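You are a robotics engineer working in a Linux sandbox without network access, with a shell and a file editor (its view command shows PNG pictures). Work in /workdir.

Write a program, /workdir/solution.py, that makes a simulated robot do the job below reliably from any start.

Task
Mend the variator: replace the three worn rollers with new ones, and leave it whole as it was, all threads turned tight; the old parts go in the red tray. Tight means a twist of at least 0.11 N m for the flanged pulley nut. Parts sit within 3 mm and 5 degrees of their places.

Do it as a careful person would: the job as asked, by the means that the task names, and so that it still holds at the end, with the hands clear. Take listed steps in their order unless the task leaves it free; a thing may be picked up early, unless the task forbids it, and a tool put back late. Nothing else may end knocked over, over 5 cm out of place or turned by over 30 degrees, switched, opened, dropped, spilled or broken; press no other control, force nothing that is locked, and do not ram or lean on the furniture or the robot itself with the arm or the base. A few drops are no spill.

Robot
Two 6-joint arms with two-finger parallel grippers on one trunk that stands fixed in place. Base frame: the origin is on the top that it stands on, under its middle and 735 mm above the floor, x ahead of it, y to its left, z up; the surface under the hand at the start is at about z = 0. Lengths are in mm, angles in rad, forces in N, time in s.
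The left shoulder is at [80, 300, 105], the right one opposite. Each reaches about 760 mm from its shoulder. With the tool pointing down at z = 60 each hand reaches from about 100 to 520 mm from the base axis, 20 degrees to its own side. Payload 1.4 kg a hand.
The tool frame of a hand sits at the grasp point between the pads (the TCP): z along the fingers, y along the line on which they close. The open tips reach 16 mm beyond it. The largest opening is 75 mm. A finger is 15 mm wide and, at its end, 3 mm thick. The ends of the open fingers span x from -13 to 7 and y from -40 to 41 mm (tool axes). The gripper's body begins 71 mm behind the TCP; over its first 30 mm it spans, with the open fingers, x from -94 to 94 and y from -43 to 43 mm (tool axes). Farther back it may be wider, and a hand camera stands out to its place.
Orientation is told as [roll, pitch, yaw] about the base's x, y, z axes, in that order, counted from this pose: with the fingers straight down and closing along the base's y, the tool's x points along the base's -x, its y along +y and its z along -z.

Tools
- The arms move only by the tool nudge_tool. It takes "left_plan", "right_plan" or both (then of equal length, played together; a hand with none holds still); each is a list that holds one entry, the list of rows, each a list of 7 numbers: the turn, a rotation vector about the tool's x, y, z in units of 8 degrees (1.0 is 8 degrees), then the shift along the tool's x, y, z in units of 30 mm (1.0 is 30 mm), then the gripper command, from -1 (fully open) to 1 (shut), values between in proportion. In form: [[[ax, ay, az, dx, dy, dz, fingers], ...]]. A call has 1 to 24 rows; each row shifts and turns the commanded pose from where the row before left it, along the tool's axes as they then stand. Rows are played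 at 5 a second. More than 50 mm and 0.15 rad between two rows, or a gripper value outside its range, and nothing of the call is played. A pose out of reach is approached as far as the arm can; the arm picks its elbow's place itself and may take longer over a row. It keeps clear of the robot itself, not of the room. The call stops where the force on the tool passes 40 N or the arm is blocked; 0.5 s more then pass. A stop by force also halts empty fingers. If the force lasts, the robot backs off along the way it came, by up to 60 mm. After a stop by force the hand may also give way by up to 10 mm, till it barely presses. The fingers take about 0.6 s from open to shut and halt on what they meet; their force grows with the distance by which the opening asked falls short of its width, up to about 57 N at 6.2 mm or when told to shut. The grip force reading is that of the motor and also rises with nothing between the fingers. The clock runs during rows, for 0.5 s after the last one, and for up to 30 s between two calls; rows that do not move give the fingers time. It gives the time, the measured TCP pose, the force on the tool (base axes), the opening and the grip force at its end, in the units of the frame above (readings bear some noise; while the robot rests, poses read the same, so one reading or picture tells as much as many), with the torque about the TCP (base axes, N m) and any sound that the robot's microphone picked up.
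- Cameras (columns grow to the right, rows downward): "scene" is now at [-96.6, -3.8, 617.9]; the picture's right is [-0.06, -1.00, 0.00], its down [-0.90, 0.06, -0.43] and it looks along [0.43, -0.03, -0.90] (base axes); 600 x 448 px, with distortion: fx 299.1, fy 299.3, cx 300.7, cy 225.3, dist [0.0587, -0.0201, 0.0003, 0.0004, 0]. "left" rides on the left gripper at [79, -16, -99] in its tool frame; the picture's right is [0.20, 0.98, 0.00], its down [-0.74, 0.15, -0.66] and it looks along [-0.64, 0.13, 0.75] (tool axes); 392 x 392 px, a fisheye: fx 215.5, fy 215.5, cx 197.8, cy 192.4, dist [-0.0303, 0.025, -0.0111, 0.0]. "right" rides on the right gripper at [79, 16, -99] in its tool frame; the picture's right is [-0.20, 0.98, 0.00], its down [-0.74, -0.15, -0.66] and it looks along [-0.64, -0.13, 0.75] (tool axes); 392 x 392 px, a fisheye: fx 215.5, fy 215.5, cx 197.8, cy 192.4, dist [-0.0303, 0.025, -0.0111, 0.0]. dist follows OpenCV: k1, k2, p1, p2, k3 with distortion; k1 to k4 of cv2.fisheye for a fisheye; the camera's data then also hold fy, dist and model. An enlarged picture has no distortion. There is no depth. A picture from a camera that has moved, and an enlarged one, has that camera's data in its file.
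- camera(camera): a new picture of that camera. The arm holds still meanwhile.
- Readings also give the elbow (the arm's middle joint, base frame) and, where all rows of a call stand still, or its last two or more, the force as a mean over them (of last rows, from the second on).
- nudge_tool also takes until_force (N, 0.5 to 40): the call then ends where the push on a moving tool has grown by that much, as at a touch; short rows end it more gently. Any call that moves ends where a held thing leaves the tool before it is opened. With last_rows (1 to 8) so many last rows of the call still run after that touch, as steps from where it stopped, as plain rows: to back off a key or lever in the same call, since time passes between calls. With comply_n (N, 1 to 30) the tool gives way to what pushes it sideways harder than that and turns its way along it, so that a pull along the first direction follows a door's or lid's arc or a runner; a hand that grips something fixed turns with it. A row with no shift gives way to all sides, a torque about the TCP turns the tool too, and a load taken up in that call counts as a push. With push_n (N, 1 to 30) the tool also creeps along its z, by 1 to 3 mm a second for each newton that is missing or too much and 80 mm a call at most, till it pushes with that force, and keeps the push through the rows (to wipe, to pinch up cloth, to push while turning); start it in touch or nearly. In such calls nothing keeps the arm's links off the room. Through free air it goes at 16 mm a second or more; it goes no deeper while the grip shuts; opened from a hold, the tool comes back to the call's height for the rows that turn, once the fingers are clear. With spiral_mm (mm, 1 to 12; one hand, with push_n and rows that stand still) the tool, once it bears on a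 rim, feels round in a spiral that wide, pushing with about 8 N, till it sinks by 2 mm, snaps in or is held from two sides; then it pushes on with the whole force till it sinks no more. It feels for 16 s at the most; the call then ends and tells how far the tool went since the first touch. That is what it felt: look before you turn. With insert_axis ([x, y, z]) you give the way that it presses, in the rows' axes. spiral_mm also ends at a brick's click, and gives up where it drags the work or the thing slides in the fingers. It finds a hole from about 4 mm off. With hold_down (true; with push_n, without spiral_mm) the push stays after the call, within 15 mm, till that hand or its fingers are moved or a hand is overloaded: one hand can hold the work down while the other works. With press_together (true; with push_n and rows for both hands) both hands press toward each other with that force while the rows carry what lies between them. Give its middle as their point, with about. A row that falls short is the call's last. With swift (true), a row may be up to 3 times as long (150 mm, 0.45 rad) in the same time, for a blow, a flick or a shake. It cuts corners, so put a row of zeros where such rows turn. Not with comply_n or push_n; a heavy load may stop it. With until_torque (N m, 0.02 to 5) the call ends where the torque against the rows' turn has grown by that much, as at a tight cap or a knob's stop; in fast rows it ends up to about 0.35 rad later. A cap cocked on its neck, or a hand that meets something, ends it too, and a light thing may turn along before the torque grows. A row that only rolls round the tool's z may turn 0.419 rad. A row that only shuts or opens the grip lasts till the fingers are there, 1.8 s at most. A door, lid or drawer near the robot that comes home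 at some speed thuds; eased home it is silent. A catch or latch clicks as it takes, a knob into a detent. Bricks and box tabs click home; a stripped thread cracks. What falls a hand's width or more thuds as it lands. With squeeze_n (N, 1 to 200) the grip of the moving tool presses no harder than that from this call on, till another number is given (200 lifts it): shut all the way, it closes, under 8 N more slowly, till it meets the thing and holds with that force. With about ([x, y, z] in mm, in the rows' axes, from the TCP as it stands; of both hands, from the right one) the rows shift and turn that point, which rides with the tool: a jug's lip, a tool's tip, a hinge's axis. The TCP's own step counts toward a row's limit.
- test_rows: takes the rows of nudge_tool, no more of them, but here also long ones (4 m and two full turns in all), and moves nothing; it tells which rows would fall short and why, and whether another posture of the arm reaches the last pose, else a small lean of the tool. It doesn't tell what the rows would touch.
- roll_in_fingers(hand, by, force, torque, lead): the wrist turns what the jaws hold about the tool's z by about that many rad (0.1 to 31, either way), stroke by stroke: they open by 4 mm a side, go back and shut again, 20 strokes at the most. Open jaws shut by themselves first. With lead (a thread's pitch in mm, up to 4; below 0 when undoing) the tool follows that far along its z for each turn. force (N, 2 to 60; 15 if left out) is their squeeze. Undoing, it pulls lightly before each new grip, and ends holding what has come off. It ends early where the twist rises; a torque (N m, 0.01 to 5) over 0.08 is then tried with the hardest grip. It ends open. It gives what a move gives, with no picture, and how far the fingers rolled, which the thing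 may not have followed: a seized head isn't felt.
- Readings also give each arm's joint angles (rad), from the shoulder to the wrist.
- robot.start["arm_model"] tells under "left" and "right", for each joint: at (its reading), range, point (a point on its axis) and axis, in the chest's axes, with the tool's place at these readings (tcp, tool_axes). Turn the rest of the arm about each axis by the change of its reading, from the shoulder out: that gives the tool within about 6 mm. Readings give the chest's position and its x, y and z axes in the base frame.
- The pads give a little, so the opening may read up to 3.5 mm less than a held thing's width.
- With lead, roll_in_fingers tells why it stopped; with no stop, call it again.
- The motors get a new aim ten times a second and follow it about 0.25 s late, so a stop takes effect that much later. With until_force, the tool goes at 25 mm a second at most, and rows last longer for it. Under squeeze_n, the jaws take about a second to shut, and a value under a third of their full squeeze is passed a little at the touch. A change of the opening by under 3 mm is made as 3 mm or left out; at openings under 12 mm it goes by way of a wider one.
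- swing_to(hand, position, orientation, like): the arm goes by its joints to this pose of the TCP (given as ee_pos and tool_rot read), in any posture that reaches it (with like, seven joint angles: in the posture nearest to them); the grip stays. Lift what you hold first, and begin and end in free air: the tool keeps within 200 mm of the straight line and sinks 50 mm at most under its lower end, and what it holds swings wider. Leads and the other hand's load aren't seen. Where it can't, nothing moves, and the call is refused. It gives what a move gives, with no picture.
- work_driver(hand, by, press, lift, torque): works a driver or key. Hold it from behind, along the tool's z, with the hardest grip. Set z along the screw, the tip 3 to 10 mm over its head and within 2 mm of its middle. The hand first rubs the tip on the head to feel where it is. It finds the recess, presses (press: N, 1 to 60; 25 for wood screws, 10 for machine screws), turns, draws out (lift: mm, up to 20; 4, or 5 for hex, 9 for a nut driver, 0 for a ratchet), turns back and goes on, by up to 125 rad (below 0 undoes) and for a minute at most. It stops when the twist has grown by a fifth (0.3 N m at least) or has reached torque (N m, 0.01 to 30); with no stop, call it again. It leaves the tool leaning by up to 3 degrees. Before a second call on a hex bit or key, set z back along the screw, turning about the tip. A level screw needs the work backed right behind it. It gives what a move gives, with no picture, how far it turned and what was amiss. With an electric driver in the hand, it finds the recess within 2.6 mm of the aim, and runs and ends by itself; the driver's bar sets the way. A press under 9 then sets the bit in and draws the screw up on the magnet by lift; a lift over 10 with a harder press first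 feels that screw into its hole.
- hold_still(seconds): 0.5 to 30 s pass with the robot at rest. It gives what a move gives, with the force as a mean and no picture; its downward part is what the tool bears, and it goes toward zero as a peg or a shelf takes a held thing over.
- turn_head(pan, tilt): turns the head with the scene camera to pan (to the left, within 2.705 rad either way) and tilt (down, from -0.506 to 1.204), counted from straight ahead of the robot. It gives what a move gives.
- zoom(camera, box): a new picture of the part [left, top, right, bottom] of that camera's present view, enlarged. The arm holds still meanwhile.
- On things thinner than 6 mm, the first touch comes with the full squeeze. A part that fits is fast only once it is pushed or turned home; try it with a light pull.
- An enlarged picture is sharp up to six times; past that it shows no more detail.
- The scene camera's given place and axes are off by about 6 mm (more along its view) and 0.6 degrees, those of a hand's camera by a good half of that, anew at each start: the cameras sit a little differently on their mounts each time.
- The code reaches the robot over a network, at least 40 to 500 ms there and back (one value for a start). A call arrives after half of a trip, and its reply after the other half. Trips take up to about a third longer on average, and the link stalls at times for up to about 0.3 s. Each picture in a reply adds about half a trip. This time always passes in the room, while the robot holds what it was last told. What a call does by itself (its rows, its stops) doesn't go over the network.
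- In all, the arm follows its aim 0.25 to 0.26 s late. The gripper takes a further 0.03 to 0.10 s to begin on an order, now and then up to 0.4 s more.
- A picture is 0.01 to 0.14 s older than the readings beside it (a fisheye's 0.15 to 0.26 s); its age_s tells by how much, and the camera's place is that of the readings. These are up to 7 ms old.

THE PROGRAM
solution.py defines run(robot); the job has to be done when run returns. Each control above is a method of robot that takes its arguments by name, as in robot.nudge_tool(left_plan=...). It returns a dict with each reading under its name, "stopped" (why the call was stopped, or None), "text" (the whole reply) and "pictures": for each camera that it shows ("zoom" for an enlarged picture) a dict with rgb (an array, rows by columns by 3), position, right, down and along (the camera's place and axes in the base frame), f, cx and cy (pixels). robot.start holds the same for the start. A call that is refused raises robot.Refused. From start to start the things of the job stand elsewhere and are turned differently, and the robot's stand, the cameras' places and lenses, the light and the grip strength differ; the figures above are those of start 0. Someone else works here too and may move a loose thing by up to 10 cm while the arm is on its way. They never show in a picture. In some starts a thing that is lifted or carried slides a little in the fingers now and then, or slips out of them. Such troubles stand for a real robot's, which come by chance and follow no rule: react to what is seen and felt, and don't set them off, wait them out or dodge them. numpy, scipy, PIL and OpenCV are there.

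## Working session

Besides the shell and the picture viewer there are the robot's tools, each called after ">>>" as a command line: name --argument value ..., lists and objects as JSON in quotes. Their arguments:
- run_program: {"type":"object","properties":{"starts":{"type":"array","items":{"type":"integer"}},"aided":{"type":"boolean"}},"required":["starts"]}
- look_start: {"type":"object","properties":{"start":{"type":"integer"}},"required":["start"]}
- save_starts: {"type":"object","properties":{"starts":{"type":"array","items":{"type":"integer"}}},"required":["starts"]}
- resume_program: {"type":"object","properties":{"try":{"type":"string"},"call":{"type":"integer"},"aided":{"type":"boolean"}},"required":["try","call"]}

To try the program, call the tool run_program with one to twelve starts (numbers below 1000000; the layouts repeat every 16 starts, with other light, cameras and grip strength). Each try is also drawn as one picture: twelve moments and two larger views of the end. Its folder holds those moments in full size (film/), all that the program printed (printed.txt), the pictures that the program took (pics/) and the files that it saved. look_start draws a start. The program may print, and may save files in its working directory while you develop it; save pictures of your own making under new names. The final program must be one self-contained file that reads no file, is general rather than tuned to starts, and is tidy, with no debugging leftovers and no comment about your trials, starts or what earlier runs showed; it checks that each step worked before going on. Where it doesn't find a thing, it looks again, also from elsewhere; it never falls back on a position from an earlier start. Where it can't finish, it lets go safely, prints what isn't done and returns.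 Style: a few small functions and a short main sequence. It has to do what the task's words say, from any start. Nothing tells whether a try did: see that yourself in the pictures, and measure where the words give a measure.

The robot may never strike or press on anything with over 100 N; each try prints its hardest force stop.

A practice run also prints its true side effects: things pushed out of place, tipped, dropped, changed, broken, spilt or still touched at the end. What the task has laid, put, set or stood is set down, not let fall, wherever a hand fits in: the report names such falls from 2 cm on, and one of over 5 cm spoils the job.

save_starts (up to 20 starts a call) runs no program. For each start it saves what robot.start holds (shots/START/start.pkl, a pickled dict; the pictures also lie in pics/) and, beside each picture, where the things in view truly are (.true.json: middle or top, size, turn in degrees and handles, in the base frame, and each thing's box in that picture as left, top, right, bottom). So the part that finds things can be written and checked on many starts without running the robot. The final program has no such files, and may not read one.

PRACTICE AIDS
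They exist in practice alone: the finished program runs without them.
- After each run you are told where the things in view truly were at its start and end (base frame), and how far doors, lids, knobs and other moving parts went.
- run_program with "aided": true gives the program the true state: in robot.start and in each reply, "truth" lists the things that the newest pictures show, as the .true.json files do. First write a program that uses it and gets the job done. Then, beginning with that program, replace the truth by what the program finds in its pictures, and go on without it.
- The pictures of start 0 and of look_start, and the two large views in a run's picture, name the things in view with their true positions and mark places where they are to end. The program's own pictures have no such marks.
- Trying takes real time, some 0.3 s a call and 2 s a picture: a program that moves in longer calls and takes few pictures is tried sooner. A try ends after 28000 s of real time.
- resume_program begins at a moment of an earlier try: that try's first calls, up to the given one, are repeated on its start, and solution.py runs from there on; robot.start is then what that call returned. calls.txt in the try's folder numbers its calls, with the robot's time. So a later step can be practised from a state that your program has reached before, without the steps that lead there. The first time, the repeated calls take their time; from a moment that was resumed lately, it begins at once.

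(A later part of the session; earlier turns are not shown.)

```bash
cd /workdir && cat src/a_geom.py src/b_vision.py
```

```text
"""Mends a scooter variator: nut and ramp plate off, worn rollers out, new ones in, plate and nut back on.

Lengths are in mm and angles in rad; poses are 4 x 4 matrices. The arms' readings are some millimetres and degrees
off, so each hand keeps an estimate of its error, which it renews whenever its camera sees the variator.
"""
import itertools
from contextlib import suppress
from dataclasses import dataclass

import cv2
import numpy as np
from scipy.ndimage import map_coordinates
from scipy.spatial.transform import Rotation

UP = np.array([0., 0., 1.])
DOWN = np.diag([-1., 1., -1.])
TIP = 16.


class Mishap(Exception):
    """A try has failed; the step may look again and start anew."""


class Trouble(Exception):
    """A step has failed for good."""


# ---------------------------------------------------------------- poses

def turn(vector):
    return cv2.Rodrigues(np.asarray(vector, float))[0]


def pose(position=(0, 0, 0), rotation=np.eye(3)):
    T = np.eye(4)
    T[:3, :3], T[:3, 3] = rotation, position
    return T


def upright(position, yaw=0.):
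    return pose(position, turn(yaw * UP))


def hand_pose(point, yaw, pitch=0., lean=0., short=0.):
    """The tool's pose with the fingertips this short of a point; pitch is about the line on which they close."""
    return pose(point, turn(yaw * UP) @ turn([0, pitch, 0]) @ DOWN @ turn([lean, 0, 0])) @ pose([0, 0, -TIP - short])


def place(T, points):
    return np.asarray(points, float) @ T[:3, :3].T + T[:3, 3]


def moved(T, step):
    """T shifted by step[:3] and turned on the spot by step[3:], both in the base's axes."""
    step = np.r_[step, np.zeros(6 - len(step))]
    return pose(T[:3, 3] + step[:3], turn(step[3:]) @ T[:3, :3])


def step_to(A, B):
    return np.r_[B[:3, 3] - A[:3, 3], Rotation.from_matrix(B[:3, :3] @ A[:3, :3].T).as_rotvec()]


def stepped(poses, pace, swing):
    """The poses, with so many between them that no step is longer than pace or turns by more than swing."""
    way = [poses[0]]
    for A, B in itertools.pairwise(poses):
        whole = step_to(A, B)
        count = int(max(np.linalg.norm(whole[:3]) / pace, np.linalg.norm(whole[3:]) / swing)) + 1
        way += [moved(A, whole * (k + 1) / count) for k in range(count)]
    return way


def carried(offset):
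    """The matrix that takes a small step of a body at one point to its step at another point, offset from it."""
    M = np.eye(6)
    M[:3, 3:] = np.cross(np.eye(3), offset).T
    return M


def wrap(angle, period=2 * np.pi):
    return (angle + period / 2) % period - period / 2


def heading(vector):
    return np.arctan2(vector[1], vector[0])


def apart(a, b):
    """The distance between points as seen from above."""
    return np.linalg.norm(np.asarray(a)[..., :2] - np.asarray(b)[..., :2], axis=-1)


def flat(angle):
    return np.array([np.cos(angle), np.sin(angle), 0.])


def spread(*sigmas):
    return np.diag(np.square(sigmas))


def grid(*ranges):
    return np.array(list(itertools.product(*ranges)), float)


# ---------------------------------------------------------------- shapes
# A shape is a list of convex parts, each covering those before it: (corners, colour, sign). The sign tells whether
# the part shows more (1) or less (-1) of the colour than what lies around it, or either (0); a part without a colour
# only covers. A shape may also be a function that gives such a list for the place from which it is seen.

def drum(radius, *heights, at=(0, 0), sides=48):
    angles = np.arange(sides) * 2 * np.pi / sides
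    return np.array([[at[0] + radius * np.cos(a), at[1] + radius * np.sin(a), z] for z in heights for a in angles])


# A finger's cross-sections in the tool's frame: z, least x, most x, thickness.
FINGER = np.array([(16, -5.1, 4.5, 3), (15.5, -5.5, 6.3, 3), (-9, -25.3, 7.5, 6.5), (-29, -44, 9, 15),
                   (-41, -62, 10, 20), (-52, -98, 11, 25), (-68, -98, 11, 26)])


def fingers(opening):
    """The corners of the two fingers' convex pieces in the tool's frame, beginning with their ends."""
    return [np.array([(x, side * (opening / 2 + y), z) for z, *xs, thick in FINGER[a:b] for x in xs for y in (0.15, thick)])
            for a, b in ((0, 3), (2, 5), (4, 7)) for side in (-1, 1)]


def hand_points(opening, above=0):
    """Points all over the fingers from this far above their tips, the gripper's body and its camera."""
    cuts = [[np.interp(-z, -FINGER[:, 0], column) for column in FINGER.T] for z in np.arange(TIP - above, -68, -3)]
    points = [grid(np.linspace(low, high, int(high - low) // 5 + 2), side * (opening / 2 + np.array([0, thick / 2, thick])), [z])
              for z, low, high, thick in cuts for side in (-1, 1)]
    body = grid(np.linspace(-94, 15, 12), np.linspace(-43, 43, 9), (-68, -100))
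    return np.vstack([*points, body, grid(np.linspace(64, 100, 6), np.linspace(-32, 32, 9), (-86, -118))])


def around(count, parts):
    """The parts, repeated evenly round the z axis."""
    return [(place(upright((0, 0, 0), k * 2 * np.pi / count), corners), colour, sign)
            for corners, colour, sign in parts for k in range(count)]


def roller_shape(eye):
    """A new roller about its middle, with its axis along z."""
    body = np.vstack([drum(9.97, -6.6, 6.6, sides=32), drum(9.2, -7.4, 7.4, sides=32)])
    return [(body, 'green', 1)] + [(drum(6.9, np.sign(eye[2]) * 7.5, sides=24), 'green', -1)] * int(abs(eye[2]) > 25)


def worn_shape(eye):
    return [(0.96 * roller_shape(eye)[0][0], 'blue', 0)]


def nut_shape(eye):
    """The nut, standing on its flange."""
    flange, hexagon = (drum(13.6, 0.3, 1.7), 'brass', 1), (drum(10.97, 2, 14, sides=6), 'light', 0)
    if eye[2] < 0:
        return [hexagon, flange, (drum(6.2, 0), 'light', 0)]
    return [flange, hexagon, (drum(10.97, 14, sides=6), 'light', 0), (drum(6.2, 14), 'light', 0)]


CHANNEL_R, CHANNEL_Z, PLATE_Z, NUT_Z, SHAFT_Z, PITCH = 29.5, 70., 77., 101., 114., 1.25
THREAD_Z = 109.  # the nut's foot where its thread takes
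NUT_GRIP, HUB_GRIP = 6.5, 14.5  # the fingertips' height above the foot of the nut and of the plate
SPARE = 14.  # by how much the fingers open wider than a part
TIGHT = 0.3  # N m as read: the 0.11 that is asked, with room for the wrist's friction
LYING = pose(rotation=turn([np.pi / 2, 0, 0]))
VARIATOR = [(grid((-70, 70), (-70, 70), (0, 8)), 'blue', 1),
            *[(drum(5.3, 10, 12.4, at=at, sides=12), 'blue', -1) for at in grid((-59, 59), (-59, 59))],
            (drum(57.5, 32), None, 0), (drum(57.5, 57.3), 'light', 1), (drum(50.85, 73.25), 'light', 1),
            (drum(47.7, 79.4), None, 0), (drum(14, 90, 115), None, 0)]
SHAFT = [(drum(11, 70, 88), None, 0), (drum(7, 88, SHAFT_Z), None, 0)]
WALLS = [(place(upright((0, 0, 0), np.pi / 6), grid((20, 45), (8.7 * side, 10.9 * side), [69.5])), 'light', 0)
         for side in (-1, 1)]
RIBS = [*around(6, WALLS), *SHAFT]
POSTS = [*around(3, [(grid((40, 48), (-1.75, 1.75), (74, 87)), 'light', 0)]), *SHAFT]
GUIDE = np.vstack([grid((39, 47.7), [3], (0, 6.2)), grid((39, 47.7), [6], [6.2]), [(39, 6, 5), (47.7, 6, 2.4)]])
PLATE_SHAPE = [(drum(47.6, 0.3, 2.4), 'steel', 1), (drum(14, 12, 24), None, 0),
               *around(3, [(grid((39, 49), (-3.1, 3.1), [4]), 'steel', -1)]),
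               *around(3, [(GUIDE * [1, side, 1], 'light', 0) for side in (-1, 1)])]


@dataclass(eq=False)
class Part:
    """A thing that is carried. Its own z axis is the one that it is round about."""
    name: str
    shape: object
    hull: np.ndarray  # points that enclose it
    radius: float
    width: float  # what the fingers read when they hold it for the work
    tilts: tuple  # how its axis may lean when it lies loose, beginning with the way that it should
    period: float  # the turn about its axis after which it looks the same; 0 if it is round
    tint: tuple  # the least and the most blue and green that it shows, beyond the table's
    aside: tuple  # about where it is laid down for a while, on the left hand's side


NEW = Part('new roller', roller_shape, drum(10, -7.5, 7.5), 12, 14.4, (np.pi / 2, 0), 0, ((-9, 0.28), (9, 9)), (140, 120))
WORN = Part('worn roller', worn_shape, NEW.hull, 12, 14.4, NEW.tilts, 0, ((0.11, -0.05), (0.36, 0.06)), (140, 120))
NUT = Part('nut', nut_shape, np.vstack([drum(13.6, 0, 2), drum(11, 14)]), 14, 18.3, (0, 1.85, np.pi), np.pi / 3,
           ((-9, 0.09), (-0.03, 0.42)), (240, 300))
PLATE = Part('ramp plate', PLATE_SHAPE, np.vstack([drum(47.6, 0, 6), drum(14, 24)]), 48, 27.6, (0, 0.22, 0.5, 0.8),
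             2 * np.pi / 3, ((0.38, -0.03), (0.8, 0.1)), (120, 135))


def squared(held):
    """A part's pose in the hand, once the pads have centred it and turned it square to them."""
    across = np.sign(held[1, 2]) * UP if abs(held[1, 2]) > 0.7 else flat(heading(held[1, :3]))
    return pose(held[:3, 3] * [1, 0, 1], turn(np.cross(held[:3, :3] @ across, [0, 1, 0])) @ held[:3, :3])


def turns_of(part, T):
    """The part's pose T, turned in small steps about its own axis."""
    return [T @ upright((0, 0, 0), angle) for angle in np.arange(-0.5, 0.5, 0.1 if part is NUT else 0.04) * part.period]


# ---------------------------------------------------------------- pictures

def signed(sign, values):
    return sign * values if sign else np.abs(values)


class View:
    """An enlarged picture, the pose of its camera, and the parts that hide things in it."""

    def __init__(self, picture, camera, covers=()):
        self.camera, self.covers = camera, list(covers)
        self.f, self.middle = picture['f'], np.array([picture['cx'], picture['cy']])
        r, g, b = cv2.GaussianBlur(picture['rgb'].astype(np.float32), (0, 0), 0.7).transpose(2, 0, 1)
        self.colours = dict(light=(r + g + b) / 3, blue=b - r, green=g - (r + b) / 2, red=r - (g + b) / 2,
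                            warm=r, steel=b - 1.6 * r, brass=390 * (g - b) / (r + g + b + 60))
        self.size = np.array(r.shape[::-1])

    def project(self, points):
        seen = (points - self.camera[:3, 3]) @ self.camera[:3, :3]
        return self.f * seen[..., :2] / np.maximum(seen[..., 2:], 1) + self.middle

    def point_at(self, pixel, height):
        ray = self.camera[:3, :3] @ np.r_[(np.asarray(pixel) - self.middle) / self.f, 1]
        return self.camera[:3, 3] + ray * (height - self.camera[2, 3]) / min(ray[2], -0.01)

    def sample(self, colour, pixels):
        return map_coordinates(self.colours[colour], [pixels[..., 1], pixels[..., 0]], order=1, mode='nearest')

    def share(self, colour, points):
        pixels = self.project(points)
        return self.sample(colour, pixels) / (self.sample('light', pixels) + 8)

    def tones(self, points):
        """The shares of blue and green and the logarithm of the light on a grid of points."""
        light = np.log(self.sample('light', self.project(points)) + 8)
        return cv2.GaussianBlur(np.dstack([self.share('blue', points), self.share('green', points), light]), (0, 0), 0.8)

    def shows(self, points, covers=()):
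        """Which of the points are in the picture and not behind a cover."""
        hidden = np.zeros(self.size[::-1], np.uint8)
        for cover in [*self.covers, *covers]:
            cv2.fillConvexPoly(hidden, self.hull(cover)[1].round().astype(np.int32), 1)
        pixels, ahead = self.project(points), (points - self.camera[:3, 3]) @ self.camera[:3, 2] > 1
        return ahead & self.holds(pixels) & (map_coordinates(hidden, [pixels[..., 1], pixels[..., 0]], order=0) == 0)

    def holds(self, pixels, margin=3):
        return ((pixels >= margin) & (pixels < self.size - 1 - margin)).all(-1)

    def hull(self, corners):
        pixels = self.project(corners).clip(-2e4, 2e4)
        order = cv2.convexHull(pixels.astype(np.float32), returnPoints=False)[:, 0]
        return corners[order], pixels[order]

    def outline(self, shape, T, spacing=5):
        """The shape's visible edges: for each part its points, their outward pixel normals, colour and sign."""
        hidden, edges = np.zeros(self.size[::-1], np.uint8), []
        shape = shape(place(np.linalg.inv(T), self.camera[:3, 3])) if callable(shape) else shape
        parts = [(place(T, corners), colour, sign) for corners, colour, sign in shape]
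        for corners, colour, sign in reversed(parts + [(cover, None, 0) for cover in self.covers]):
            ends, pixels = self.hull(corners)
            if colour:
                sides = np.roll(pixels, -1, 0) - pixels
                run = np.r_[0, np.cumsum(np.linalg.norm(sides, axis=1))]
                at = np.interp(np.arange(0.5, run[-1], max(spacing, run[-1] / 400)), run, np.arange(len(run)))
                k = at.astype(int)
                points = ends[k] + (at - k)[:, None] * (np.roll(ends, -1, 0) - ends)[k]
                normals = sides[k][:, ::-1] * [1, -1] / np.diff(run)[k, None]
                u = self.project(points)
                free = self.holds(u)
                free[free] = hidden[tuple(u[free].round().astype(int).T[::-1])] == 0
                edges.append((points[free], normals[free], colour, sign))
            cv2.fillConvexPoly(hidden, pixels.round().astype(np.int32), 1)
            cv2.polylines(hidden, [pixels.round().astype(np.int32)], True, 1, 4)
        return edges

    def contrast(self, colour, pixels, normals, gap):
        inner, outer = pixels - gap * normals, pixels + gap * normals
        level = (self.sample('light', inner) + self.sample('light', outer)) / 2 + 15
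        return (self.sample(colour, inner) - self.sample(colour, outer)) / level

    def scores(self, shape, T, steps=np.zeros((1, 6)), gap=2.):
        """How well the shape's edges show, from -1 to 1, with T moved by each of the small steps."""
        marks = []
        for points, normals, colour, sign in self.outline(shape, T, 3 + gap):
            shifted = points + steps[:, None, :3] + np.cross(steps[:, None, 3:], points - T[:3, 3])
            marks.append(np.tanh(3 * signed(sign, self.contrast(colour, self.project(shifted), normals, gap))))
        marks = np.concatenate(marks, 1)
        return marks.sum(1) / max(marks.shape[1], 10)

    def find(self, shape, guesses, doubt, tries=4):
        """Seeks the shape around the guesses, as far as their covariance allows. Gives what fit gives."""
        steps = np.random.default_rng(0).multivariate_normal(np.zeros(6), 2 * doubt, 300 + 2000 // len(guesses))
        steps[0] = 0
        middle = guesses[0][:3, 3]
        gap = np.clip(0.3 * self.project(middle + steps[:, :3]).std(0).max(), 2, 14)
        marks = np.array([self.scores(shape, T, steps, gap) for T in guesses])
        reaches = [reach for reach in (18, 12, 8, 5) if reach < 2 * gap] + [3, 3, 2, 2]
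        fits = [self.fit(shape, guesses[k], doubt, moved(guesses[k], steps[j]), reaches)
                for k, j in zip(*np.unravel_index(np.argsort(-marks, None)[:tries], marks.shape))]
        return max(fits, key=lambda fit: fit[2])

    def match(self, shape, T, reach):
        """Seeks each edge point of the shape within reach pixels: points, normals, pixels found, how many sought."""
        offsets = np.arange(-reach - 0.5, reach + 0.6, 0.5)
        found, sought = [], 0
        for points, normals, colour, sign in self.outline(shape, T):
            line = self.project(points)[:, None] + offsets[:, None] * normals[:, None]
            rise = signed(sign, self.sample(colour, line - 0.5 * normals[:, None])
                          - self.sample(colour, line + 0.5 * normals[:, None]))
            k = np.argmax(rise * np.exp(-0.5 * (offsets / reach) ** 2), 1).clip(1, len(offsets) - 2)
            i = np.arange(len(k))
            before, peak, after = rise[i, k - 1], rise[i, k], rise[i, k + 1]
            fine = 0.25 * np.clip((before - after) / np.minimum(before - 2 * peak + after, -1e-6), -2, 2)
            pixels = line[i, k] + fine[:, None] * normals
            good = signed(sign, self.contrast(colour, pixels, normals, 1.5)) > 0.07
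            good &= peak >= 0.9 * np.maximum(before, after)
            found.append((points[good], normals[good], pixels[good]))
            sought += len(points)
        return *map(np.concatenate, zip(*found)), sought

    def fit(self, shape, guess, doubt, start=None, reaches=(8, 5, 3, 2, 2)):
        """Lays the shape onto its edges, given a guess with its covariance: pose, covariance, share of edges met."""
        T, prior = guess if start is None else start, np.linalg.inv(doubt)
        tiny = np.array([0.05] * 3 + [5e-4] * 3)
        for reach in reaches:
            points, normals, pixels, sought = self.match(shape, T, reach)
            own = place(np.linalg.inv(T), points)

            def misses(T):
                return ((self.project(place(T, own)) - pixels) * normals).sum(1)

            for _ in range(4):
                miss = misses(T)
                slope = np.array([misses(moved(T, step)) - miss for step in np.diag(tiny)]).T / tiny
                weight = 1 / (1 + (miss / max(0.4, reach / 5)) ** 2) / max(0.7, reach / 3) ** 2
                firmness = slope.T * weight @ slope + prior
                T = moved(T, np.linalg.solve(firmness, prior @ step_to(T, guess) - slope.T * weight @ miss))
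        return T, np.linalg.inv(firmness), np.sum(np.abs(misses(T)) < 0.8 + self.f / 2000) / max(sought, 20)


def lens_pose(picture):
    axes = np.array([picture['right'], picture['down'], picture['along']], float).T
    return pose(picture['position'], Rotation.from_matrix(axes).as_matrix())


def enlarge(robot, name, camera, points):
    """An enlarged picture of the part of a camera's view that holds the points."""
    lens = robot.start['pictures'][name]
    seen = place(np.linalg.inv(camera), points)
    off = np.linalg.norm(seen[:, :2], axis=1, keepdims=True) + 1e-9
    angle = np.arctan2(off, seen[:, 2:])
    radius = angle if lens.get('model') == 'fisheye' else np.tan(np.minimum(angle, 1.3))
    size = np.array(lens['rgb'].shape[1::-1])
    pixels = (lens['f'] * radius * seen[:, :2] / off + [lens['cx'], lens['cy']]).clip(0, size)
    extent = size * np.clip(max(np.ptp(pixels, axis=0) / size), 1 / 6, 1)
    corner = ((pixels.min(0) + pixels.max(0) - extent) / 2).clip(0, size - extent)
    return robot.zoom(camera=name, box=[int(v) for v in (*corner, *(corner + extent))])['pictures']['zoom']
```

```bash
cd /workdir && cat src/c_hand.py
```

```text
# ---------------------------------------------------------------- hands

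class Hand:
    """One arm with its gripper and camera. All poses given to it and by it are true ones, as far as it knows."""

    JOINTS = [0, 1, 3, 4, 5, 6]
    PLAY = np.radians([0.2, 0.15, 0.2, 0.3, 0.3, 0.3])
    STICKING = np.radians([0.08, 0.48, 0.32, 0.2, 0.15, 0.14])  # how far a joint's aim must lead for it to move
    JUMPS = np.radians([0, 1, 0, 0, 0.5, 0])  # a joint that starts with a jump is not used for less than this
    ELBOW_Y = -365.  # beyond this an elbow would come near the wall at the bench's right end

    def __init__(self, robot, side):
        self.robot, self.side, self.reply = robot, side, robot.start
        model, chest = robot.start['arm_model'][side], np.array(robot.start['chest position'])
        self.axes, self.pivots, self.rest, self.limits = (np.array(model[key])[self.JOINTS]
                                                          for key in ('axis', 'point', 'at', 'range'))
        self.pivots += chest
        self.home, self.goal, self.lead = self.reading, self.reading, np.zeros(6)
        self.mount = np.linalg.inv(self.reading) @ lens_pose(robot.start['pictures'][side])
        self.grip, self.wide, self.load = -1., 75., 0.  # the fingers' command, their last opening, the width gripped
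        self.part = self.held = self.source = None  # what it carries, its pose in the hand, and where the hand took it
        # The error's terms: joint offsets, sag, play, the tool's own offset, and that of the whole bench.
        self.error = np.zeros(30)
        self.doubt = spread(*np.radians([1, 1, 1, 1.5, 2.5, 3.5]), *np.radians([0, 1, 5, 10, 5, 0]) / 1000, *self.PLAY,
                            1, 1, 1, *[0.007] * 3, 4, 4, 2, 0.005, 0.005, 0.012)

    def tell(self, name):
        return np.array(self.reply[f'{self.side}_{name}'], float)

    @property
    def reading(self):
        return pose(self.tell('ee_pos'), Rotation.from_euler('xyz', self.tell('tool_rot')).as_matrix() @ DOWN)

    @property
    def joints(self):
        return self.tell('joint angles')[self.JOINTS]

    @property
    def opening(self):
        return float(self.tell('gripper_width'))

    @property
    def pose(self):
        return moved(self.reading, self.error_terms(self.joints) @ self.error)

    @property
    def miss(self):
        """The step from where the fingertips are to where they were last sent."""
        return step_to(self.pose @ pose(TIP * UP), self.goal @ pose(TIP * UP))

    def bearing(self, point):
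        return heading(point - self.pivots[0])

    def chain(self, joints):
        """The tool's pose at these joint angles, its step for a turn of each joint, and the elbow's place."""
        T, axes, pivots = np.eye(4), [], []
        for axis, pivot, angle in zip(self.axes, self.pivots, joints - self.rest):
            axes.append(T[:3, :3] @ axis)
            pivots.append(place(T, pivot))
            R = turn(axis * angle)
            T = T @ pose(pivot - R @ pivot, R)
        T = T @ self.home
        return T, np.c_[np.cross(axes, T[:3, 3] - np.array(pivots)), axes].T, pivots[2]

    def error_terms(self, joints):
        T, J, _ = self.chain(joints)
        lever = (carried(T[:3, :3] @ [-44, 0, -90]) @ J)[2]
        return np.hstack([J, J * lever, J, np.kron(np.eye(2), T[:3, :3]), carried(T[:3, 3] - [250, 0, 0])])

    def solve(self, T, joints=None):
        """The joint readings that bring the tool to T, and how far they stay from their limits (-1: there are none)."""
        if joints is None:
            bearing = self.bearing(T[:3, 3] - 44 * T[:3, 0] - 150 * T[:3, 2])
            roll = wrap(heading(T[:3, 1]) - np.pi / 2 - bearing)
            joints = np.array([bearing * self.axes[0, 2], 0.3, 1.5, 1.3, np.pi / 2, roll * self.axes[5, 2]])
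        for _ in range(25):
            at, J, elbow = self.chain(joints)
            miss = step_to(moved(at, self.error_terms(joints) @ self.error), T)
            change = np.linalg.lstsq(J, miss, rcond=None)[0]
            joints = joints + change / max(1, np.abs(change).max() / 0.4)
            if np.abs(change).max() < 2e-4:
                slack = min(*(joints - self.limits[:, 0]), *(self.limits[:, 1] - joints), (elbow[1] - self.ELBOW_Y) / 260)
                return joints, max(slack, -0.9)
        return joints, -1.

    def trace(self, poses):
        """The joint readings along these poses, and the least slack after the first."""
        way = [self.solve(poses[0], self.joints)]
        for T in poses[1:]:
            way.append(self.solve(T, way[-1][0]))
        return np.array([joints for joints, _ in way]), min(slack for _, slack in way[1:])

    def reaches(self, *poses, slack=0.03):
        return all(self.solve(T)[1] > slack for T in poses)

    def leaned(self, T):
        """T, with the fingers leaning away from the shoulder if the wrist cannot bend far enough for it."""
        for _ in range(40):
            joints, slack = self.solve(T)
            if joints[3] < self.limits[3, 1] - 0.02 and slack > -1:
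                break
            T = moved(T, np.r_[0, 0, 0, -0.02 * flat(self.bearing(T[:3, 3]) + np.pi / 2)])
        return T

    def call(self, name, **arguments):
        before = self.joints
        self.reply = getattr(self.robot, name)(**arguments)
        change = np.linalg.norm(self.joints - before)
        keep = np.ones(30)
        keep[12:18] = np.exp(-change / 0.6)
        self.error *= keep
        self.doubt *= np.outer(keep, keep)
        self.doubt[12:18, 12:18] += spread(*self.PLAY) * (1 - keep[12] ** 2 + min(0.1, change * 20))
        self.lead *= not self.reply['stopped']
        if self.load and self.opening < self.load / 2:
            name, self.load, self.part = self.part.name if self.part else 'part', 0., None
            raise Mishap(f'the {name} slipped out of the {self.side} hand')
        return self.reply['stopped']

    def rows(self, aims):
        steps = [step_to(np.eye(4), np.linalg.inv(A) @ B) for A, B in itertools.pairwise(aims)]
        return [[*map(float, np.r_[step[3:] / np.radians(8), step[:3] / 30]), float(self.grip)] for step in steps]

    def play(self, aims, **options):
        """Plays the steps between these aims and a row of rest. Tells why it was stopped, if it was."""
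        rows = self.rows(stepped([*aims, aims[-1]], 48, 0.148))
        for first in range(0, len(rows), 24):
            if stopped := self.call('nudge_tool', **{f'{self.side}_plan': [rows[first:first + 24]]}, **options):
                return stopped
            if 'would meet' in self.reply['text']:
                raise Mishap(f'the {self.side} arm came too near the robot itself')
        return None

    def spare(self, way):
        """The way in joint angles, with the jumpy joints left still if they would barely move."""
        still = np.ptp(way, axis=0) < self.JUMPS
        T, J, _ = self.chain(way[-1])
        J = np.diag([1, 1, 1, 30, 30, 30]) @ carried(TIP * T[:3, 2]) @ J
        dropped = (way - way[0]) * still
        return way - dropped + dropped @ (np.linalg.pinv(J * ~still) @ J).T

    def follow(self, poses, pace=30., swing=0.138, **options):
        """Moves by as much as lies between these poses, one after the other, by pace mm and swing rad a row at most."""
        way, slack = self.trace(stepped(poses, pace, swing))
        if slack == -1:
            raise Mishap(f'a way is out of reach of the {self.side} arm')
        self.goal, aims = poses[-1], [self.chain(way[0] + self.lead)[0]]
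        for before, after in itertools.pairwise(self.spare(way)):
            self.lead = np.clip(self.lead + 5 * (after - before), -self.STICKING, self.STICKING)
            aims.append(self.chain(after + self.lead)[0])
        stopped = self.play(aims, **options)
        if stopped and not options:
            raise Mishap(f'the {self.side} arm was stopped ({stopped})')
        return stopped

    def check_arrival(self, within):
        if np.linalg.norm(self.miss[:3]) > within:
            raise Mishap(f'the {self.side} hand did not get where it should')

    def lift(self, height, pace=8.):
        pressed = moved(self.pose, np.clip(self.miss[2], -5, 0) * UP)
        self.follow([pressed, self.leaned(moved(self.pose, height * UP))], pace)

    def ease(self, start, T, *heights):
        """Creeps down the last bit to T, which the sticking joints follow best."""
        self.follow([start] + [moved(T, height * UP) for height in (*heights, 3, 2, 1.5, 1, 0.5, 0)], 8)

    def go(self, T, within=5.):
        """Comes down to T; till the fingertips are that near, it rises a little and comes again."""
        self.ease(self.pose, T)
        for _ in range(3):
            if np.linalg.norm(self.miss * [1, 1, 0.35, 8, 8, 25]) > within:
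                self.ease(moved(self.pose, 0.25 * self.miss), T, 8, 8)
        self.check_arrival(7)

    def lower(self, T):
        """Goes slowly down to T, pressing a little if need be. Tells whether it got there."""
        for _ in range(3):
            self.follow([self.pose, T], 1.5)
            if self.miss[2] > -1.5:
                break
        return self.miss[2] > -3

    def aloft(self, T):
        """T at the travelling height, well away from the mast and from the arm's own foot."""
        at = np.r_[T[:2, 3], max(T[2, 3], 155)]
        for centre, radius in ((np.zeros(3), 150), (self.pivots[0], 195)) * 3:
            at[0] = max(at[0], 95)
            at += max(0, radius - apart(at, centre)) * flat(heading(at - centre))
        return self.leaned(pose(at, T[:3, :3]))

    def route(self, start, end):
        """The poses on the way up from start, across and down to end."""
        ends = [self.aloft(T) for T in (start, end)]
        first, last = (self.solve(T)[0] for T in ends)
        count = int(max(np.abs(last - first).max() / 0.26, apart(ends[0][:3, 3], ends[1][:3, 3]) / 64)) + 1
        across = []
        for share in np.linspace(0, 1, count + 1)[1:-1]:
            joints = first + share * (last - first)
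            turned = moved(self.chain(joints)[0], self.error_terms(joints) @ self.error)
            across.append(self.aloft(pose(ends[0][:3, 3] * (1 - share) + ends[1][:3, 3] * share, turned[:3, :3])))
        up, down = (self.leaned(moved(T, max(0, 95 - T[2, 3]) * UP)) for T in (start, end))
        return [start, up, ends[0], *across, ends[1], down, self.leaned(end)]

    def travel(self, T):
        self.follow(self.route(self.pose, T), 33)
        self.check_arrival(25)

    def allows(self, T):
        """Whether the arm can travel to T and move a little there without meeting the robot itself."""
        if not self.reaches(T, moved(T, 32 * UP)):
            return False
        near = [moved(T, 7 * flat(angle) - 4 * UP) for angle in np.arange(4) * np.pi / 2]
        way, slack = self.trace(self.route(self.pose, T) + near)
        rows = self.rows([self.chain(joints)[0] for joints in (way[0], *way[1:][-24:])])
        return slack > -0.03 and 'every row is in reach' in self.robot.test_rows(**{f'{self.side}_plan': [rows]})

    def open_to(self, width):
        self.part, self.load, self.wide, self.grip = None, 0., width, 1 - 2 * width / 75
        self.play([pose()])

    def take(self, width):
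        """Shuts the fingers on a thing of this width."""
        self.grip = 1.
        self.play([pose()], squeeze_n=40)
        if abs(self.opening - width) > 2.2:
            raise Mishap(f'the {self.side} fingers shut to {self.opening} mm, not {width}')
        self.load = self.opening

    def look(self, points, covered=True):
        """An enlarged view of these points, in which the fingers and, if covered, the part in them hide things."""
        T, covers = self.pose, fingers(self.opening)
        if covered and self.part:
            covers.append(place(self.held, 1.04 * self.part.hull))
        picture = enlarge(self.robot, self.side, T @ self.mount, points)
        return View(picture, T @ self.mount, [place(T, cover) for cover in covers])

    def spot(self, part, guesses, doubt):
        """The part's pose near the guesses from a new picture, or None."""
        margin = part.radius + 2 + 2.5 * np.sqrt(doubt.diagonal()[:3].max())
        region = np.vstack([drum(margin, 0, sides=8), drum(12, -10, 16, sides=4)])
        T, _, met = self.look(guesses[0][:3, 3] + region, False).find(part.shape, guesses, doubt)
        return T if met > 0.45 else None

    def locate(self, part, guesses, doubt):
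        T = self.spot(part, guesses, doubt)
        if T is None:
            raise Mishap(f'the {self.side} camera does not show the {part.name} where it should be')
        return T

    def carry(self, part, T, source):
        """Notes that it now carries the part, which was at T when the hand was at source."""
        self.part, self.held, self.source = part, squared(np.linalg.inv(source) @ T), source

    def measure_held(self):
        """Looks how the carried part sits in the fingers, where it may have slid."""
        T = self.pose
        axes = np.kron(np.eye(2), T[:3, :3])
        seen = self.spot(self.part, [T @ self.held], axes @ spread(2, 0.6, 2, 0.012, 0.03, 0.03) @ axes.T)
        if seen is not None:
            self.held = np.linalg.inv(T) @ seen

    def find_fingers(self):
        """Learns where the camera sits from where it shows the open fingertips."""
        parts = fingers(self.opening)
        shape = [(part, 'warm', -1) for part in parts[:2]] + [(part, None, 0) for part in parts[2:]]
        view = View(enlarge(self.robot, self.side, self.mount, grid((25, -20), (-55, 55), [TIP])), self.mount)
        T, _, met = view.find(shape, [pose()], spread(3.5, 3.5, 3.5, 1e-4, 1e-4, 1e-4))
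        if met > 0.6:
            self.mount = np.linalg.inv(T) @ self.mount
        return met > 0.6

    def sight(self, variator):
        """Looks at the variator, whose pose is known, and learns the arm's error from it. Gives the view, or None."""
        view = self.look(place(variator, np.vstack([drum(82, 0, sides=8), drum(58, 95, sides=8)])))
        slope = -carried(variator[:3, 3] - self.pose[:3, 3]) @ self.error_terms(self.joints)
        doubt = slope @ self.doubt @ slope.T + spread(*[0.05] * 3, *[3e-4] * 3)
        seen, left, met = view.find(VARIATOR, [variator], doubt)
        if met < 0.4:
            return None
        gain = self.doubt @ slope.T @ np.linalg.inv(doubt)
        self.doubt = self.doubt - gain @ (doubt - left) @ gain.T
        back = variator @ np.linalg.inv(seen)
        true = back @ self.pose
        for _ in range(2):
            self.error = self.error - gain @ carried(variator[:3, 3] - true[:3, 3]) @ step_to(self.pose, true)
        view.camera, view.covers = back @ view.camera, [place(back, cover) for cover in view.covers]
        return view
```

```bash
cd /workdir && cat src/d_scene.py src/e_carry.py
```

```text
# ---------------------------------------------------------------- the bench as the head sees it

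CELL = 2.
TABLE = np.dstack(np.meshgrid(np.arange(0, 560, CELL), np.arange(-420, 420, CELL), [0], indexing='ij'))


def head_view(robot, camera, points):
    return View(enlarge(robot, 'scene', camera, points), camera)


def find_variator(robot):
    """The variator's pose and the true pose of the head's camera, or None."""
    camera = lens_pose(robot.camera(camera='scene')['pictures']['scene'])
    view = head_view(robot, camera, grid((40, 520), (-330, 330), [0]))
    steps = grid(np.arange(-140, 190, 5), np.arange(-260, 260, 5), *[[0]] * 4)
    turns = [upright([250, 0, 0], yaw) for yaw in np.radians(np.arange(-45, 45, 6))]
    marks = np.array([view.scores(VARIATOR, T, steps, 4) for T in turns])
    k, j = np.unravel_index(marks.argmax(), marks.shape)
    rough = moved(turns[k], steps[j])
    view = head_view(robot, camera, place(rough, drum(115, 0, 90, sides=8)))
    seen, _, met = view.find(VARIATOR, [rough], spread(6, 6, 4, 0.008, 0.008, 0.06))
    if met < 0.5:
        return None
    # The variator stands upright on the table, so what is seen of its height and tilt is the camera's error.
    off = carried(camera[:3, 3] - seen[:3, 3])
    doubt = np.linalg.inv(off) @ spread(3.5, 3.5, 4.5, 0.006, 0.006, 0.006) @ np.linalg.inv(off).T
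    tilt = step_to(upright([*seen[:2, 3], 0], heading(seen[:3, 0])), seen)[2:5]
    true = moved(seen, -doubt[:, 2:5] @ np.linalg.solve(doubt[2:5, 2:5], tilt))
    variator = upright([*true[:2, 3], 0], heading(true[:3, 0]))
    return variator, variator @ np.linalg.inv(seen) @ camera


def depth_in(mask):
    """For each cell of the table, how far it lies inside the mask."""
    return CELL * cv2.distanceTransform(np.pad(mask, 1).astype(np.uint8), cv2.DIST_L2, 5)[1:-1, 1:-1]


def peaks(mask, least, gap):
    """Up to five points of the table that lie deepest inside the mask, at least so deep and so far apart."""
    depth = depth_in(mask)
    depth, points = cv2.GaussianBlur(depth, (0, 0), 1.5) * (depth >= least), []
    while depth.max() > 0 and len(points) < 5:
        points.append(TABLE[np.unravel_index(depth.argmax(), depth.shape)])
        depth *= apart(TABLE, points[-1]) > gap
    return points


def tray_spots(view):
    """Points in the tray with room for a roller, the roomiest first."""
    points = TABLE + 14 * UP
    spots = peaks(view.shows(points) & (view.share('red', points) > 0.6), 18, 18)
    if not spots:
        raise Mishap('the tray was not seen')
    return spots


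class Bench:
    """The two hands and what is known of the things before them."""

    def __init__(self, robot):
        self.robot, self.hands = robot, [Hand(robot, side) for side in ('left', 'right')]
        for pan, tilt in (robot.start['head pan, tilt'], (0, 1.05), (0.3, 1.1), (-0.3, 1.1)):
            if not np.allclose((pan, tilt), robot.start['head pan, tilt']):
                robot.turn_head(pan=pan, tilt=tilt)
            if found := find_variator(robot):
                break
        else:
            raise Trouble('the variator was not found')
        self.variator, self.eye = found
        self.axis = self.variator[:3, 3]
        self.main = min(self.hands, key=lambda hand: apart(hand.pivots[0], self.axis))
        self.ready, self.takers, self.tried = set(), [self.main], []  # hands that are calibrated, hands wanted, grips
        self.posts, self.turn, self.seated = 0., 0., []  # how the sheave is and the plate was turned, the rollers' hulls
        self.laid, self.binned, self.tight = {}, 0, False  # where parts were laid, worn rollers in the tray, the nut
        self.bare, self.heights = np.zeros(TABLE.shape[:2], bool), np.full(TABLE.shape[:2], 55.)
        self.open = apart(TABLE, (200, 0)) < 190
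        self.first_tones = self.survey().tones(TABLE + 12 * UP)
        self.open = self.bare

    def close_view(self):
        return head_view(self.robot, self.eye, self.axis + drum(62, 55, 105, sides=8))

    def survey(self, view=None):
        """Maps where the table is bare and how high things may stand, as far as the view, or the head, shows it."""
        self.overview = view = view or head_view(self.robot, self.eye, grid((30, 480), (-380, 380), [0]))
        shown, tones = view.shows(TABLE), cv2.GaussianBlur(view.tones(TABLE), (0, 0), 1.2)
        if (shown & self.open).sum() > 300:
            self.wood = np.median(tones[shown & self.open], 0)
            blue, green, light = (tones - self.wood).transpose(2, 0, 1)
            bare = (abs(blue) < 0.2) & (abs(green) < 0.037) & (abs(light) < 0.7)
            low = ((abs(blue) < 0.2) & (green > -0.11)) | ((green > 0.06) & (blue < 4 * green))  # wood, rollers
            tray = depth_in(depth_in(green < -0.2) < 20) < 28
            heights = np.select([bare, tray & (green < -0.037), low], [0, 30, 18],
                                np.maximum(55, 1.5 * depth_in(~low)))
            self.bare, self.heights = np.where(shown, bare, self.bare), np.where(shown, heights, self.heights)
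            self.level(place(self.variator, np.vstack([drum(100, 0), drum(55, 100)])))
        return view

    def level(self, hull):
        """Takes a thing off the map of heights."""
        self.heights[self.overview.shows(TABLE) & ~self.overview.shows(TABLE, [hull])] = 0

    def spots(self, part, view, region=True):
        """Where the view shows the part's colour in about its size, other than in its place; the plainest first."""
        points = TABLE + 12 * UP
        tint = (view.tones(points) - self.wood)[..., :2]
        mask = ((tint > part.tint[0]) & (tint < part.tint[1])).all(-1)
        mask = cv2.morphologyEx(mask.astype(np.uint8), cv2.MORPH_CLOSE, np.ones((5, 5))) > 0
        mask &= view.shows(points, self.seated) & (apart(points, (0, 0)) < 560) & (region | (part is NEW))
        if part is PLATE:
            mask &= view.shows(points, [self.axis + drum(58, 30, 75)])
        if part is WORN:
            mask &= depth_in(view.share('red', points) < 0.6) > 9
        spots = [at + 12 * UP for at in peaks(mask, max(3.9, 0.35 * part.radius), 1.4 * part.radius)]
        raised = [view.point_at(view.project(at), 85) for at in spots]
        return [at for at in spots if apart(at, self.axis) > 58] + [at for at in raised if apart(at, self.axis) < 52]

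    def changes(self, view):
        """Where the head's view differs from its first one."""
        return (np.abs(view.tones(TABLE + 12 * UP) - self.first_tones) > (0.1, 0.05, 0.3)).any(-1)

    def clearance(self, points):
        """How far these points stay from the variator and the mast."""
        solids = [(self.axis, radius, top) for radius, top in ((57.5, 57.5), (51, 73.3), (11, 88), (7, SHAFT_Z))]
        solids += [(self.axis + out * flat(self.posts + k * 2 * np.pi / 3), 1.8, 89) for k in range(3) for out in (41, 44, 47)]
        solids += [((0, 0), 51, 15), ((0, 0), 28, 700)]
        base = (np.abs(place(np.linalg.inv(self.variator), points)) - [70, 70, 8]).max(1).min()
        return min(base, *(np.maximum(apart(points, at) - radius, points[:, 2] - top).min() for at, radius, top in solids))

    def crowding(self, points):
        """How deep these points may lie within other things."""
        i, j = ((points - TABLE[0, 0])[:, :2] / CELL).round().astype(int).clip(0, np.array(self.bare.shape) - 1).T
        return np.sort((self.heights[i, j] > 0) * (self.heights[i, j] + 5 - points[:, 2]).clip(0))[-8:].mean()

    def free_spots(self, radius, near):
        """Points of the table with bare room for a thing of this radius, the roomiest and nearest first."""
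        points, room = TABLE[::6, ::6].reshape(-1, 3), depth_in(self.bare)[::6, ::6].ravel()
        cost = 0.15 * apart(points, near) - np.minimum(room, radius + 30)
        usable = (room > radius + 6) & (apart(points, (0, 0)) > 125) & (points[:, 0] > 50) & (points[:, 0] < 400)
        for hand in self.hands:
            usable &= apart(points, hand.pivots[0]) > 170
        return points[usable][np.argsort(cost[usable])]

    def channel(self, k):
        """The frame of a roller's place, with x outward along its channel."""
        return upright(self.axis, self.posts + np.radians(30 + 60 * k)) @ pose([CHANNEL_R, 0, CHANNEL_Z])

    def rest(self, *hands):
        for hand in hands:
            if apart(hand.pose[:3, 3], hand.home[:3, 3]) > 30:
                hand.travel(hand.home)

    def use(self, hand):
        """Gives the bench to this hand. The first time, it learns its errors from three views of the variator."""
        self.rest(*set(self.hands) - {hand})
        if hand not in self.ready:
            found = False
            for angle in (0, 1.2, -1.2):
                hand.travel(hand_pose(self.axis + 142 * UP, hand.bearing(self.axis) + angle))
                found = found or hand.find_fingers()
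                if found:
                    self.sight(hand)
            if not found:
                raise Mishap(f'the {hand.side} camera does not show the fingers')
            self.ready.add(hand)
        return hand

    def sight(self, hand):
        view = hand.sight(self.variator) or hand.sight(self.variator)
        if not view:
            raise Mishap(f'the {hand.side} camera does not show the variator')
        return view



# ---------------------------------------------------------------- loose parts

def identify(view, part, at):
    """The pose of the part whose colour the view shows at this point, or None."""
    ray, fits = (at - view.camera[:3, 3]) / np.linalg.norm(at - view.camera[:3, 3]), []
    for tilt in part.tilts:
        guesses, sway = [], 0.04 if tilt == part.tilts[0] else 0.08
        for yaw in np.radians(np.arange(0, 360, 15)) if 0 < tilt < np.pi else [0]:
            T = upright((0, 0, 0), yaw) @ pose(rotation=turn([tilt, 0, 0]))
            hull = place(T, part.hull)
            middle = view.point_at(view.project(at), at[2] - 12 + hull[:, 2].mean() - hull[:, 2].min())
            guesses.append(moved(T, middle - hull.mean(0)))
        doubt = spread(*[1 + part.radius / 10] * 3, sway, sway, 0.15)
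        doubt[:3, :3] += 25 * np.outer(ray, ray)
        T, _, met = view.find(part.shape, guesses, doubt)
        if part.period:
            T, _, met = view.find(part.shape, turns_of(part, T), doubt)
        fits.append((met, T))
    met, T = max(fits, key=lambda fit: fit[0] + 0.05 * (fit is fits[0]))
    return T if met > 0.5 else None


def look_down(bench, hand, G):
    """Brings the hand high over this pose and maps the table around it. Gives the view."""
    hand.travel(hand.aloft(G))
    return bench.survey(hand.look(G[:3, 3] * [1, 1, 0] + drum(130, 0, sides=8)))


def visit(bench, at):
    """Has the nearer hand look down on this point. Gives the hand and its view."""
    hand = bench.use(min(bench.hands, key=lambda hand: apart(hand.pivots[0], at) - 120 * (hand in bench.takers)))
    return hand, look_down(bench, hand, hand_pose(np.clip(at, -330, 350), hand.bearing(at)))


def likely_places(bench, part):
    """Where a loose part may be: where it was laid, where the head sees it, and where the hands do on a tour."""
    if part in bench.laid:
        yield np.r_[bench.laid[part][:2, 3], 12]
    for _ in range(2):
        bench.rest(*bench.hands)
        view = bench.survey()
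        yield from bench.spots(part, view, bench.changes(view))
    for at in ((130, -100), (240, -290), (340, -110), (340, 100), (240, 290), (130, 100)):
        yield from bench.spots(part, visit(bench, np.r_[at, 0.])[1], depth_in(bench.open) > 10)[:2]


def inspect(bench, part, at):
    """The part's pose as a hand sees it at about this point, or None."""
    view = visit(bench, at)[0].look(at + drum(part.radius + 35, 0, sides=8))
    near = sorted((spot for spot in bench.spots(part, view) if apart(spot, at) < 35), key=lambda spot: apart(spot, at))
    fits = (identify(view, part, spot) for spot in [*near[:2], at])
    return next((T for T in fits if T is not None), None)


def seek(bench, part):
    """The pose of a loose part, or None. Of turns that look the same, it gives the one that the part was laid with."""
    for at in likely_places(bench, part):
        with suppress(Mishap):
            if (T := inspect(bench, part, at)) is not None:
                change = heading((np.linalg.inv(T) @ bench.laid.get(part, T))[:3, 0])
                return T @ upright((0, 0, 0), change - wrap(change, part.period)) if part.period else T
    return None


def holds(bench, part, T):
    """Where fingers can close on the part: the point that their tips aim at, how short they stay, yaw, width, cost."""
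    if part is PLATE:
        ahead = heading(T[:3, 0]) - bench.turn + bench.main.bearing(bench.axis)
        return [(place(T, HUB_GRIP * UP), 0, ahead + aside + k * part.period, part.width, 0.5 * abs(k))
                for aside in (-1.4, 1.4) for k in (-1, 0, 1)]
    if part is NUT and T[2, 2] > 0.7:
        return [(place(T, NUT_GRIP * UP), 0, heading(T[:3, 0]) + k * part.period, part.width, 0) for k in range(6)]
    lies = abs(T[2, 2]) < 0.7
    yaws = heading(T[:3, 2]) + np.array([0, np.pi]) if lies else np.arange(12) * np.pi / 6
    by_ends = [(T[:3, 3], 1.5, yaw + np.pi / 2, part.width, 0) for yaw in yaws if lies and part is not NUT]
    return by_ends + [(T[:3, 3], -2, yaw, np.ptp(part.hull[:, 0]) - 0.7, 0) for yaw in yaws]


def askew(part, held, pitch=0.):
    """How far a held part is from the way it should lie, with the hand at this pitch."""
    return abs(np.arccos((turn([0, pitch, 0]) @ DOWN @ held[:3, 2])[2].clip(-1, 1)) - part.tilts[0])


def best_pitch(part, held):
    return min(np.radians(np.arange(-38, 29, 2)), key=lambda pitch: askew(part, held, pitch) + 0.1 * abs(pitch))


def fit_for_work(bench, hand, part, held, width):
    return hand in bench.takers and abs(width - part.width) < 2.3 and askew(part, held) < 0.1


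def grips(bench, part, T):
    """Ways to grip a loose part, the best first: the hand, its pose and the width."""
    bench.level(place(T, 1.3 * part.hull))
    floor, ways = place(T, part.hull)[:, 2].min(), []
    for point, short, yaw, width, extra in holds(bench, part, T):
        whole, upper = np.vstack([hand_points(width + SPARE), hand_points(width)]), hand_points(width + SPARE, 22)
        for pitch, lean in np.radians(grid((0, 6, -6, 12, -12, 20, -20, 27, -27, -38), (0, 8, -8, 16, -16))):
            G = hand_pose(point, yaw, pitch, lean, short)
            if any(min(bench.clearance(points), points[:, 2].min() - floor + 1) < room
                   for points, room in ((place(G, upper), 9), (place(G, whole), 2))):
                continue
            held = squared(np.linalg.inv(G) @ T)
            cost = extra + 4 * askew(part, held, best_pitch(part, held)) + abs(pitch) + 2 * abs(lean)
            cost += bench.crowding(place(G, whole)) / 10
            cost += 0.8 * sum(np.linalg.norm(step_to(old, G) / [25, 25, 25, 0.3, 0.3, 0.3]) < 1 for old in bench.tried)
            for hand in bench.hands:
                effort = apart(hand.pivots[0], point) / 1500 + 0.02 * abs(wrap(yaw - hand.bearing(point)))
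                ways.append((cost + effort + 1.5 * (not fit_for_work(bench, hand, part, held, width)), hand, G, width))
    return [way[1:] for way in sorted(ways, key=lambda way: way[0])]


def pick(bench, part, T):
    """Picks up the loose part at T and gives the hand that has it."""
    for hand, G, width in grips(bench, part, T):
        if hand.reaches(G, moved(G, 32 * UP)) and bench.use(hand).allows(G):
            break
    else:
        raise Mishap(f'the {part.name} is out of reach')
    bench.tried.append(G)
    hand.open_to(width + SPARE)
    hand.travel(moved(G, 40 * UP))
    for height, doubt in ((16, spread(3, 3, 2.5, 0.04, 0.04, 0.1)), (0, spread(1, 1, 1.2, 0.03, 0.03, 0.04))):
        seen = hand.locate(part, [T], doubt)
        G, T = upright(seen[:3, 3], step_to(T, seen)[5]) @ pose(-T[:3, 3]) @ G, seen
        hand.go(moved(G, height * UP), 2 if height else 1.2)
    hand.take(width)
    hand.carry(part, T, hand.pose)
    bench.laid.pop(part, None)
    hand.lift(32)
    hand.check_arrival(15)
    hand.measure_held()
    return hand


def set_down(hand, G):
    hand.travel(moved(G, 22 * UP))
    hand.go(moved(G, 8 * UP))
    hand.lower(moved(G, -1 * UP))
    hand.open_to(hand.load + SPARE)
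    hand.lift(30)


def resting_places(bench, hand):
    """Poses in which the hand can lay its part on the bare table, as near to the way it should lie as the grip allows."""
    part, pitch, points = hand.part, best_pitch(hand.part, hand.held), hand_points(hand.load + SPARE)
    for spot in bench.free_spots(part.radius, part.aside * np.sign(hand.pivots[0, :2]))[:150]:
        if any(taker.reaches(hand_pose(spot + 30 * UP, taker.bearing(spot))) for taker in bench.takers):
            for angle in (0, 0.8, -0.8, 1.5, -1.5):
                G = hand_pose(spot, hand.bearing(spot) + angle, pitch)
                hull = place(G @ hand.held, part.hull)
                G = moved(G, spot - [*hull.mean(0)[:2], min(hull[:, 2].min(), place(G, points)[:, 2].min() - 2)])
                if not bench.crowding(place(G, points)) and bench.clearance(place(G, points)) > 15 and hand.allows(G):
                    yield G


def set_aside(bench, hand):
    """Lays the carried part on the table, after a look at the place. If there is no room, it goes back."""
    hand.measure_held()
    G = next(resting_places(bench, hand), hand.source)
    look_down(bench, hand, G)
    hand.measure_held()
    G = next(resting_places(bench, hand), G)
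    bench.laid[hand.part] = G @ hand.held
    set_down(hand, G)


def found(bench, part):
    T = seek(bench, part)
    if T is None:
        raise Mishap(f'the {part.name} was not found')
    return T


def fetch(bench, part):
    """Picks up the loose part and gives the hand. If the grip is unfit for the work, the part is only laid better."""
    hand = pick(bench, part, found(bench, part))
    if fit_for_work(bench, hand, part, hand.held, hand.load):
        bench.tried.clear()
        return hand
    return set_aside(bench, hand)


def clear_away(bench, part):
    """Tells whether the loose part lies clear of the variator, and moves it if not."""
    T = found(bench, part)
    return apart(T[:3, 3], bench.axis) > 58 + part.radius or set_aside(bench, pick(bench, part, T))


def free_hands(bench):
    """Lays down what is still carried, lets go of the rest, and takes the hands out of the head's view."""
    for hand in bench.hands:
        if hand.grip == 1 and not hand.part:
            hand.open_to(hand.wide)
        if apart(hand.pose[:3, 3], bench.axis) < 70 and hand.pose[2, 3] < 135:
            hand.lift(138 - hand.pose[2, 3], 4)
        if hand.part:
            set_aside(bench, hand)
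        bench.rest(hand)
```

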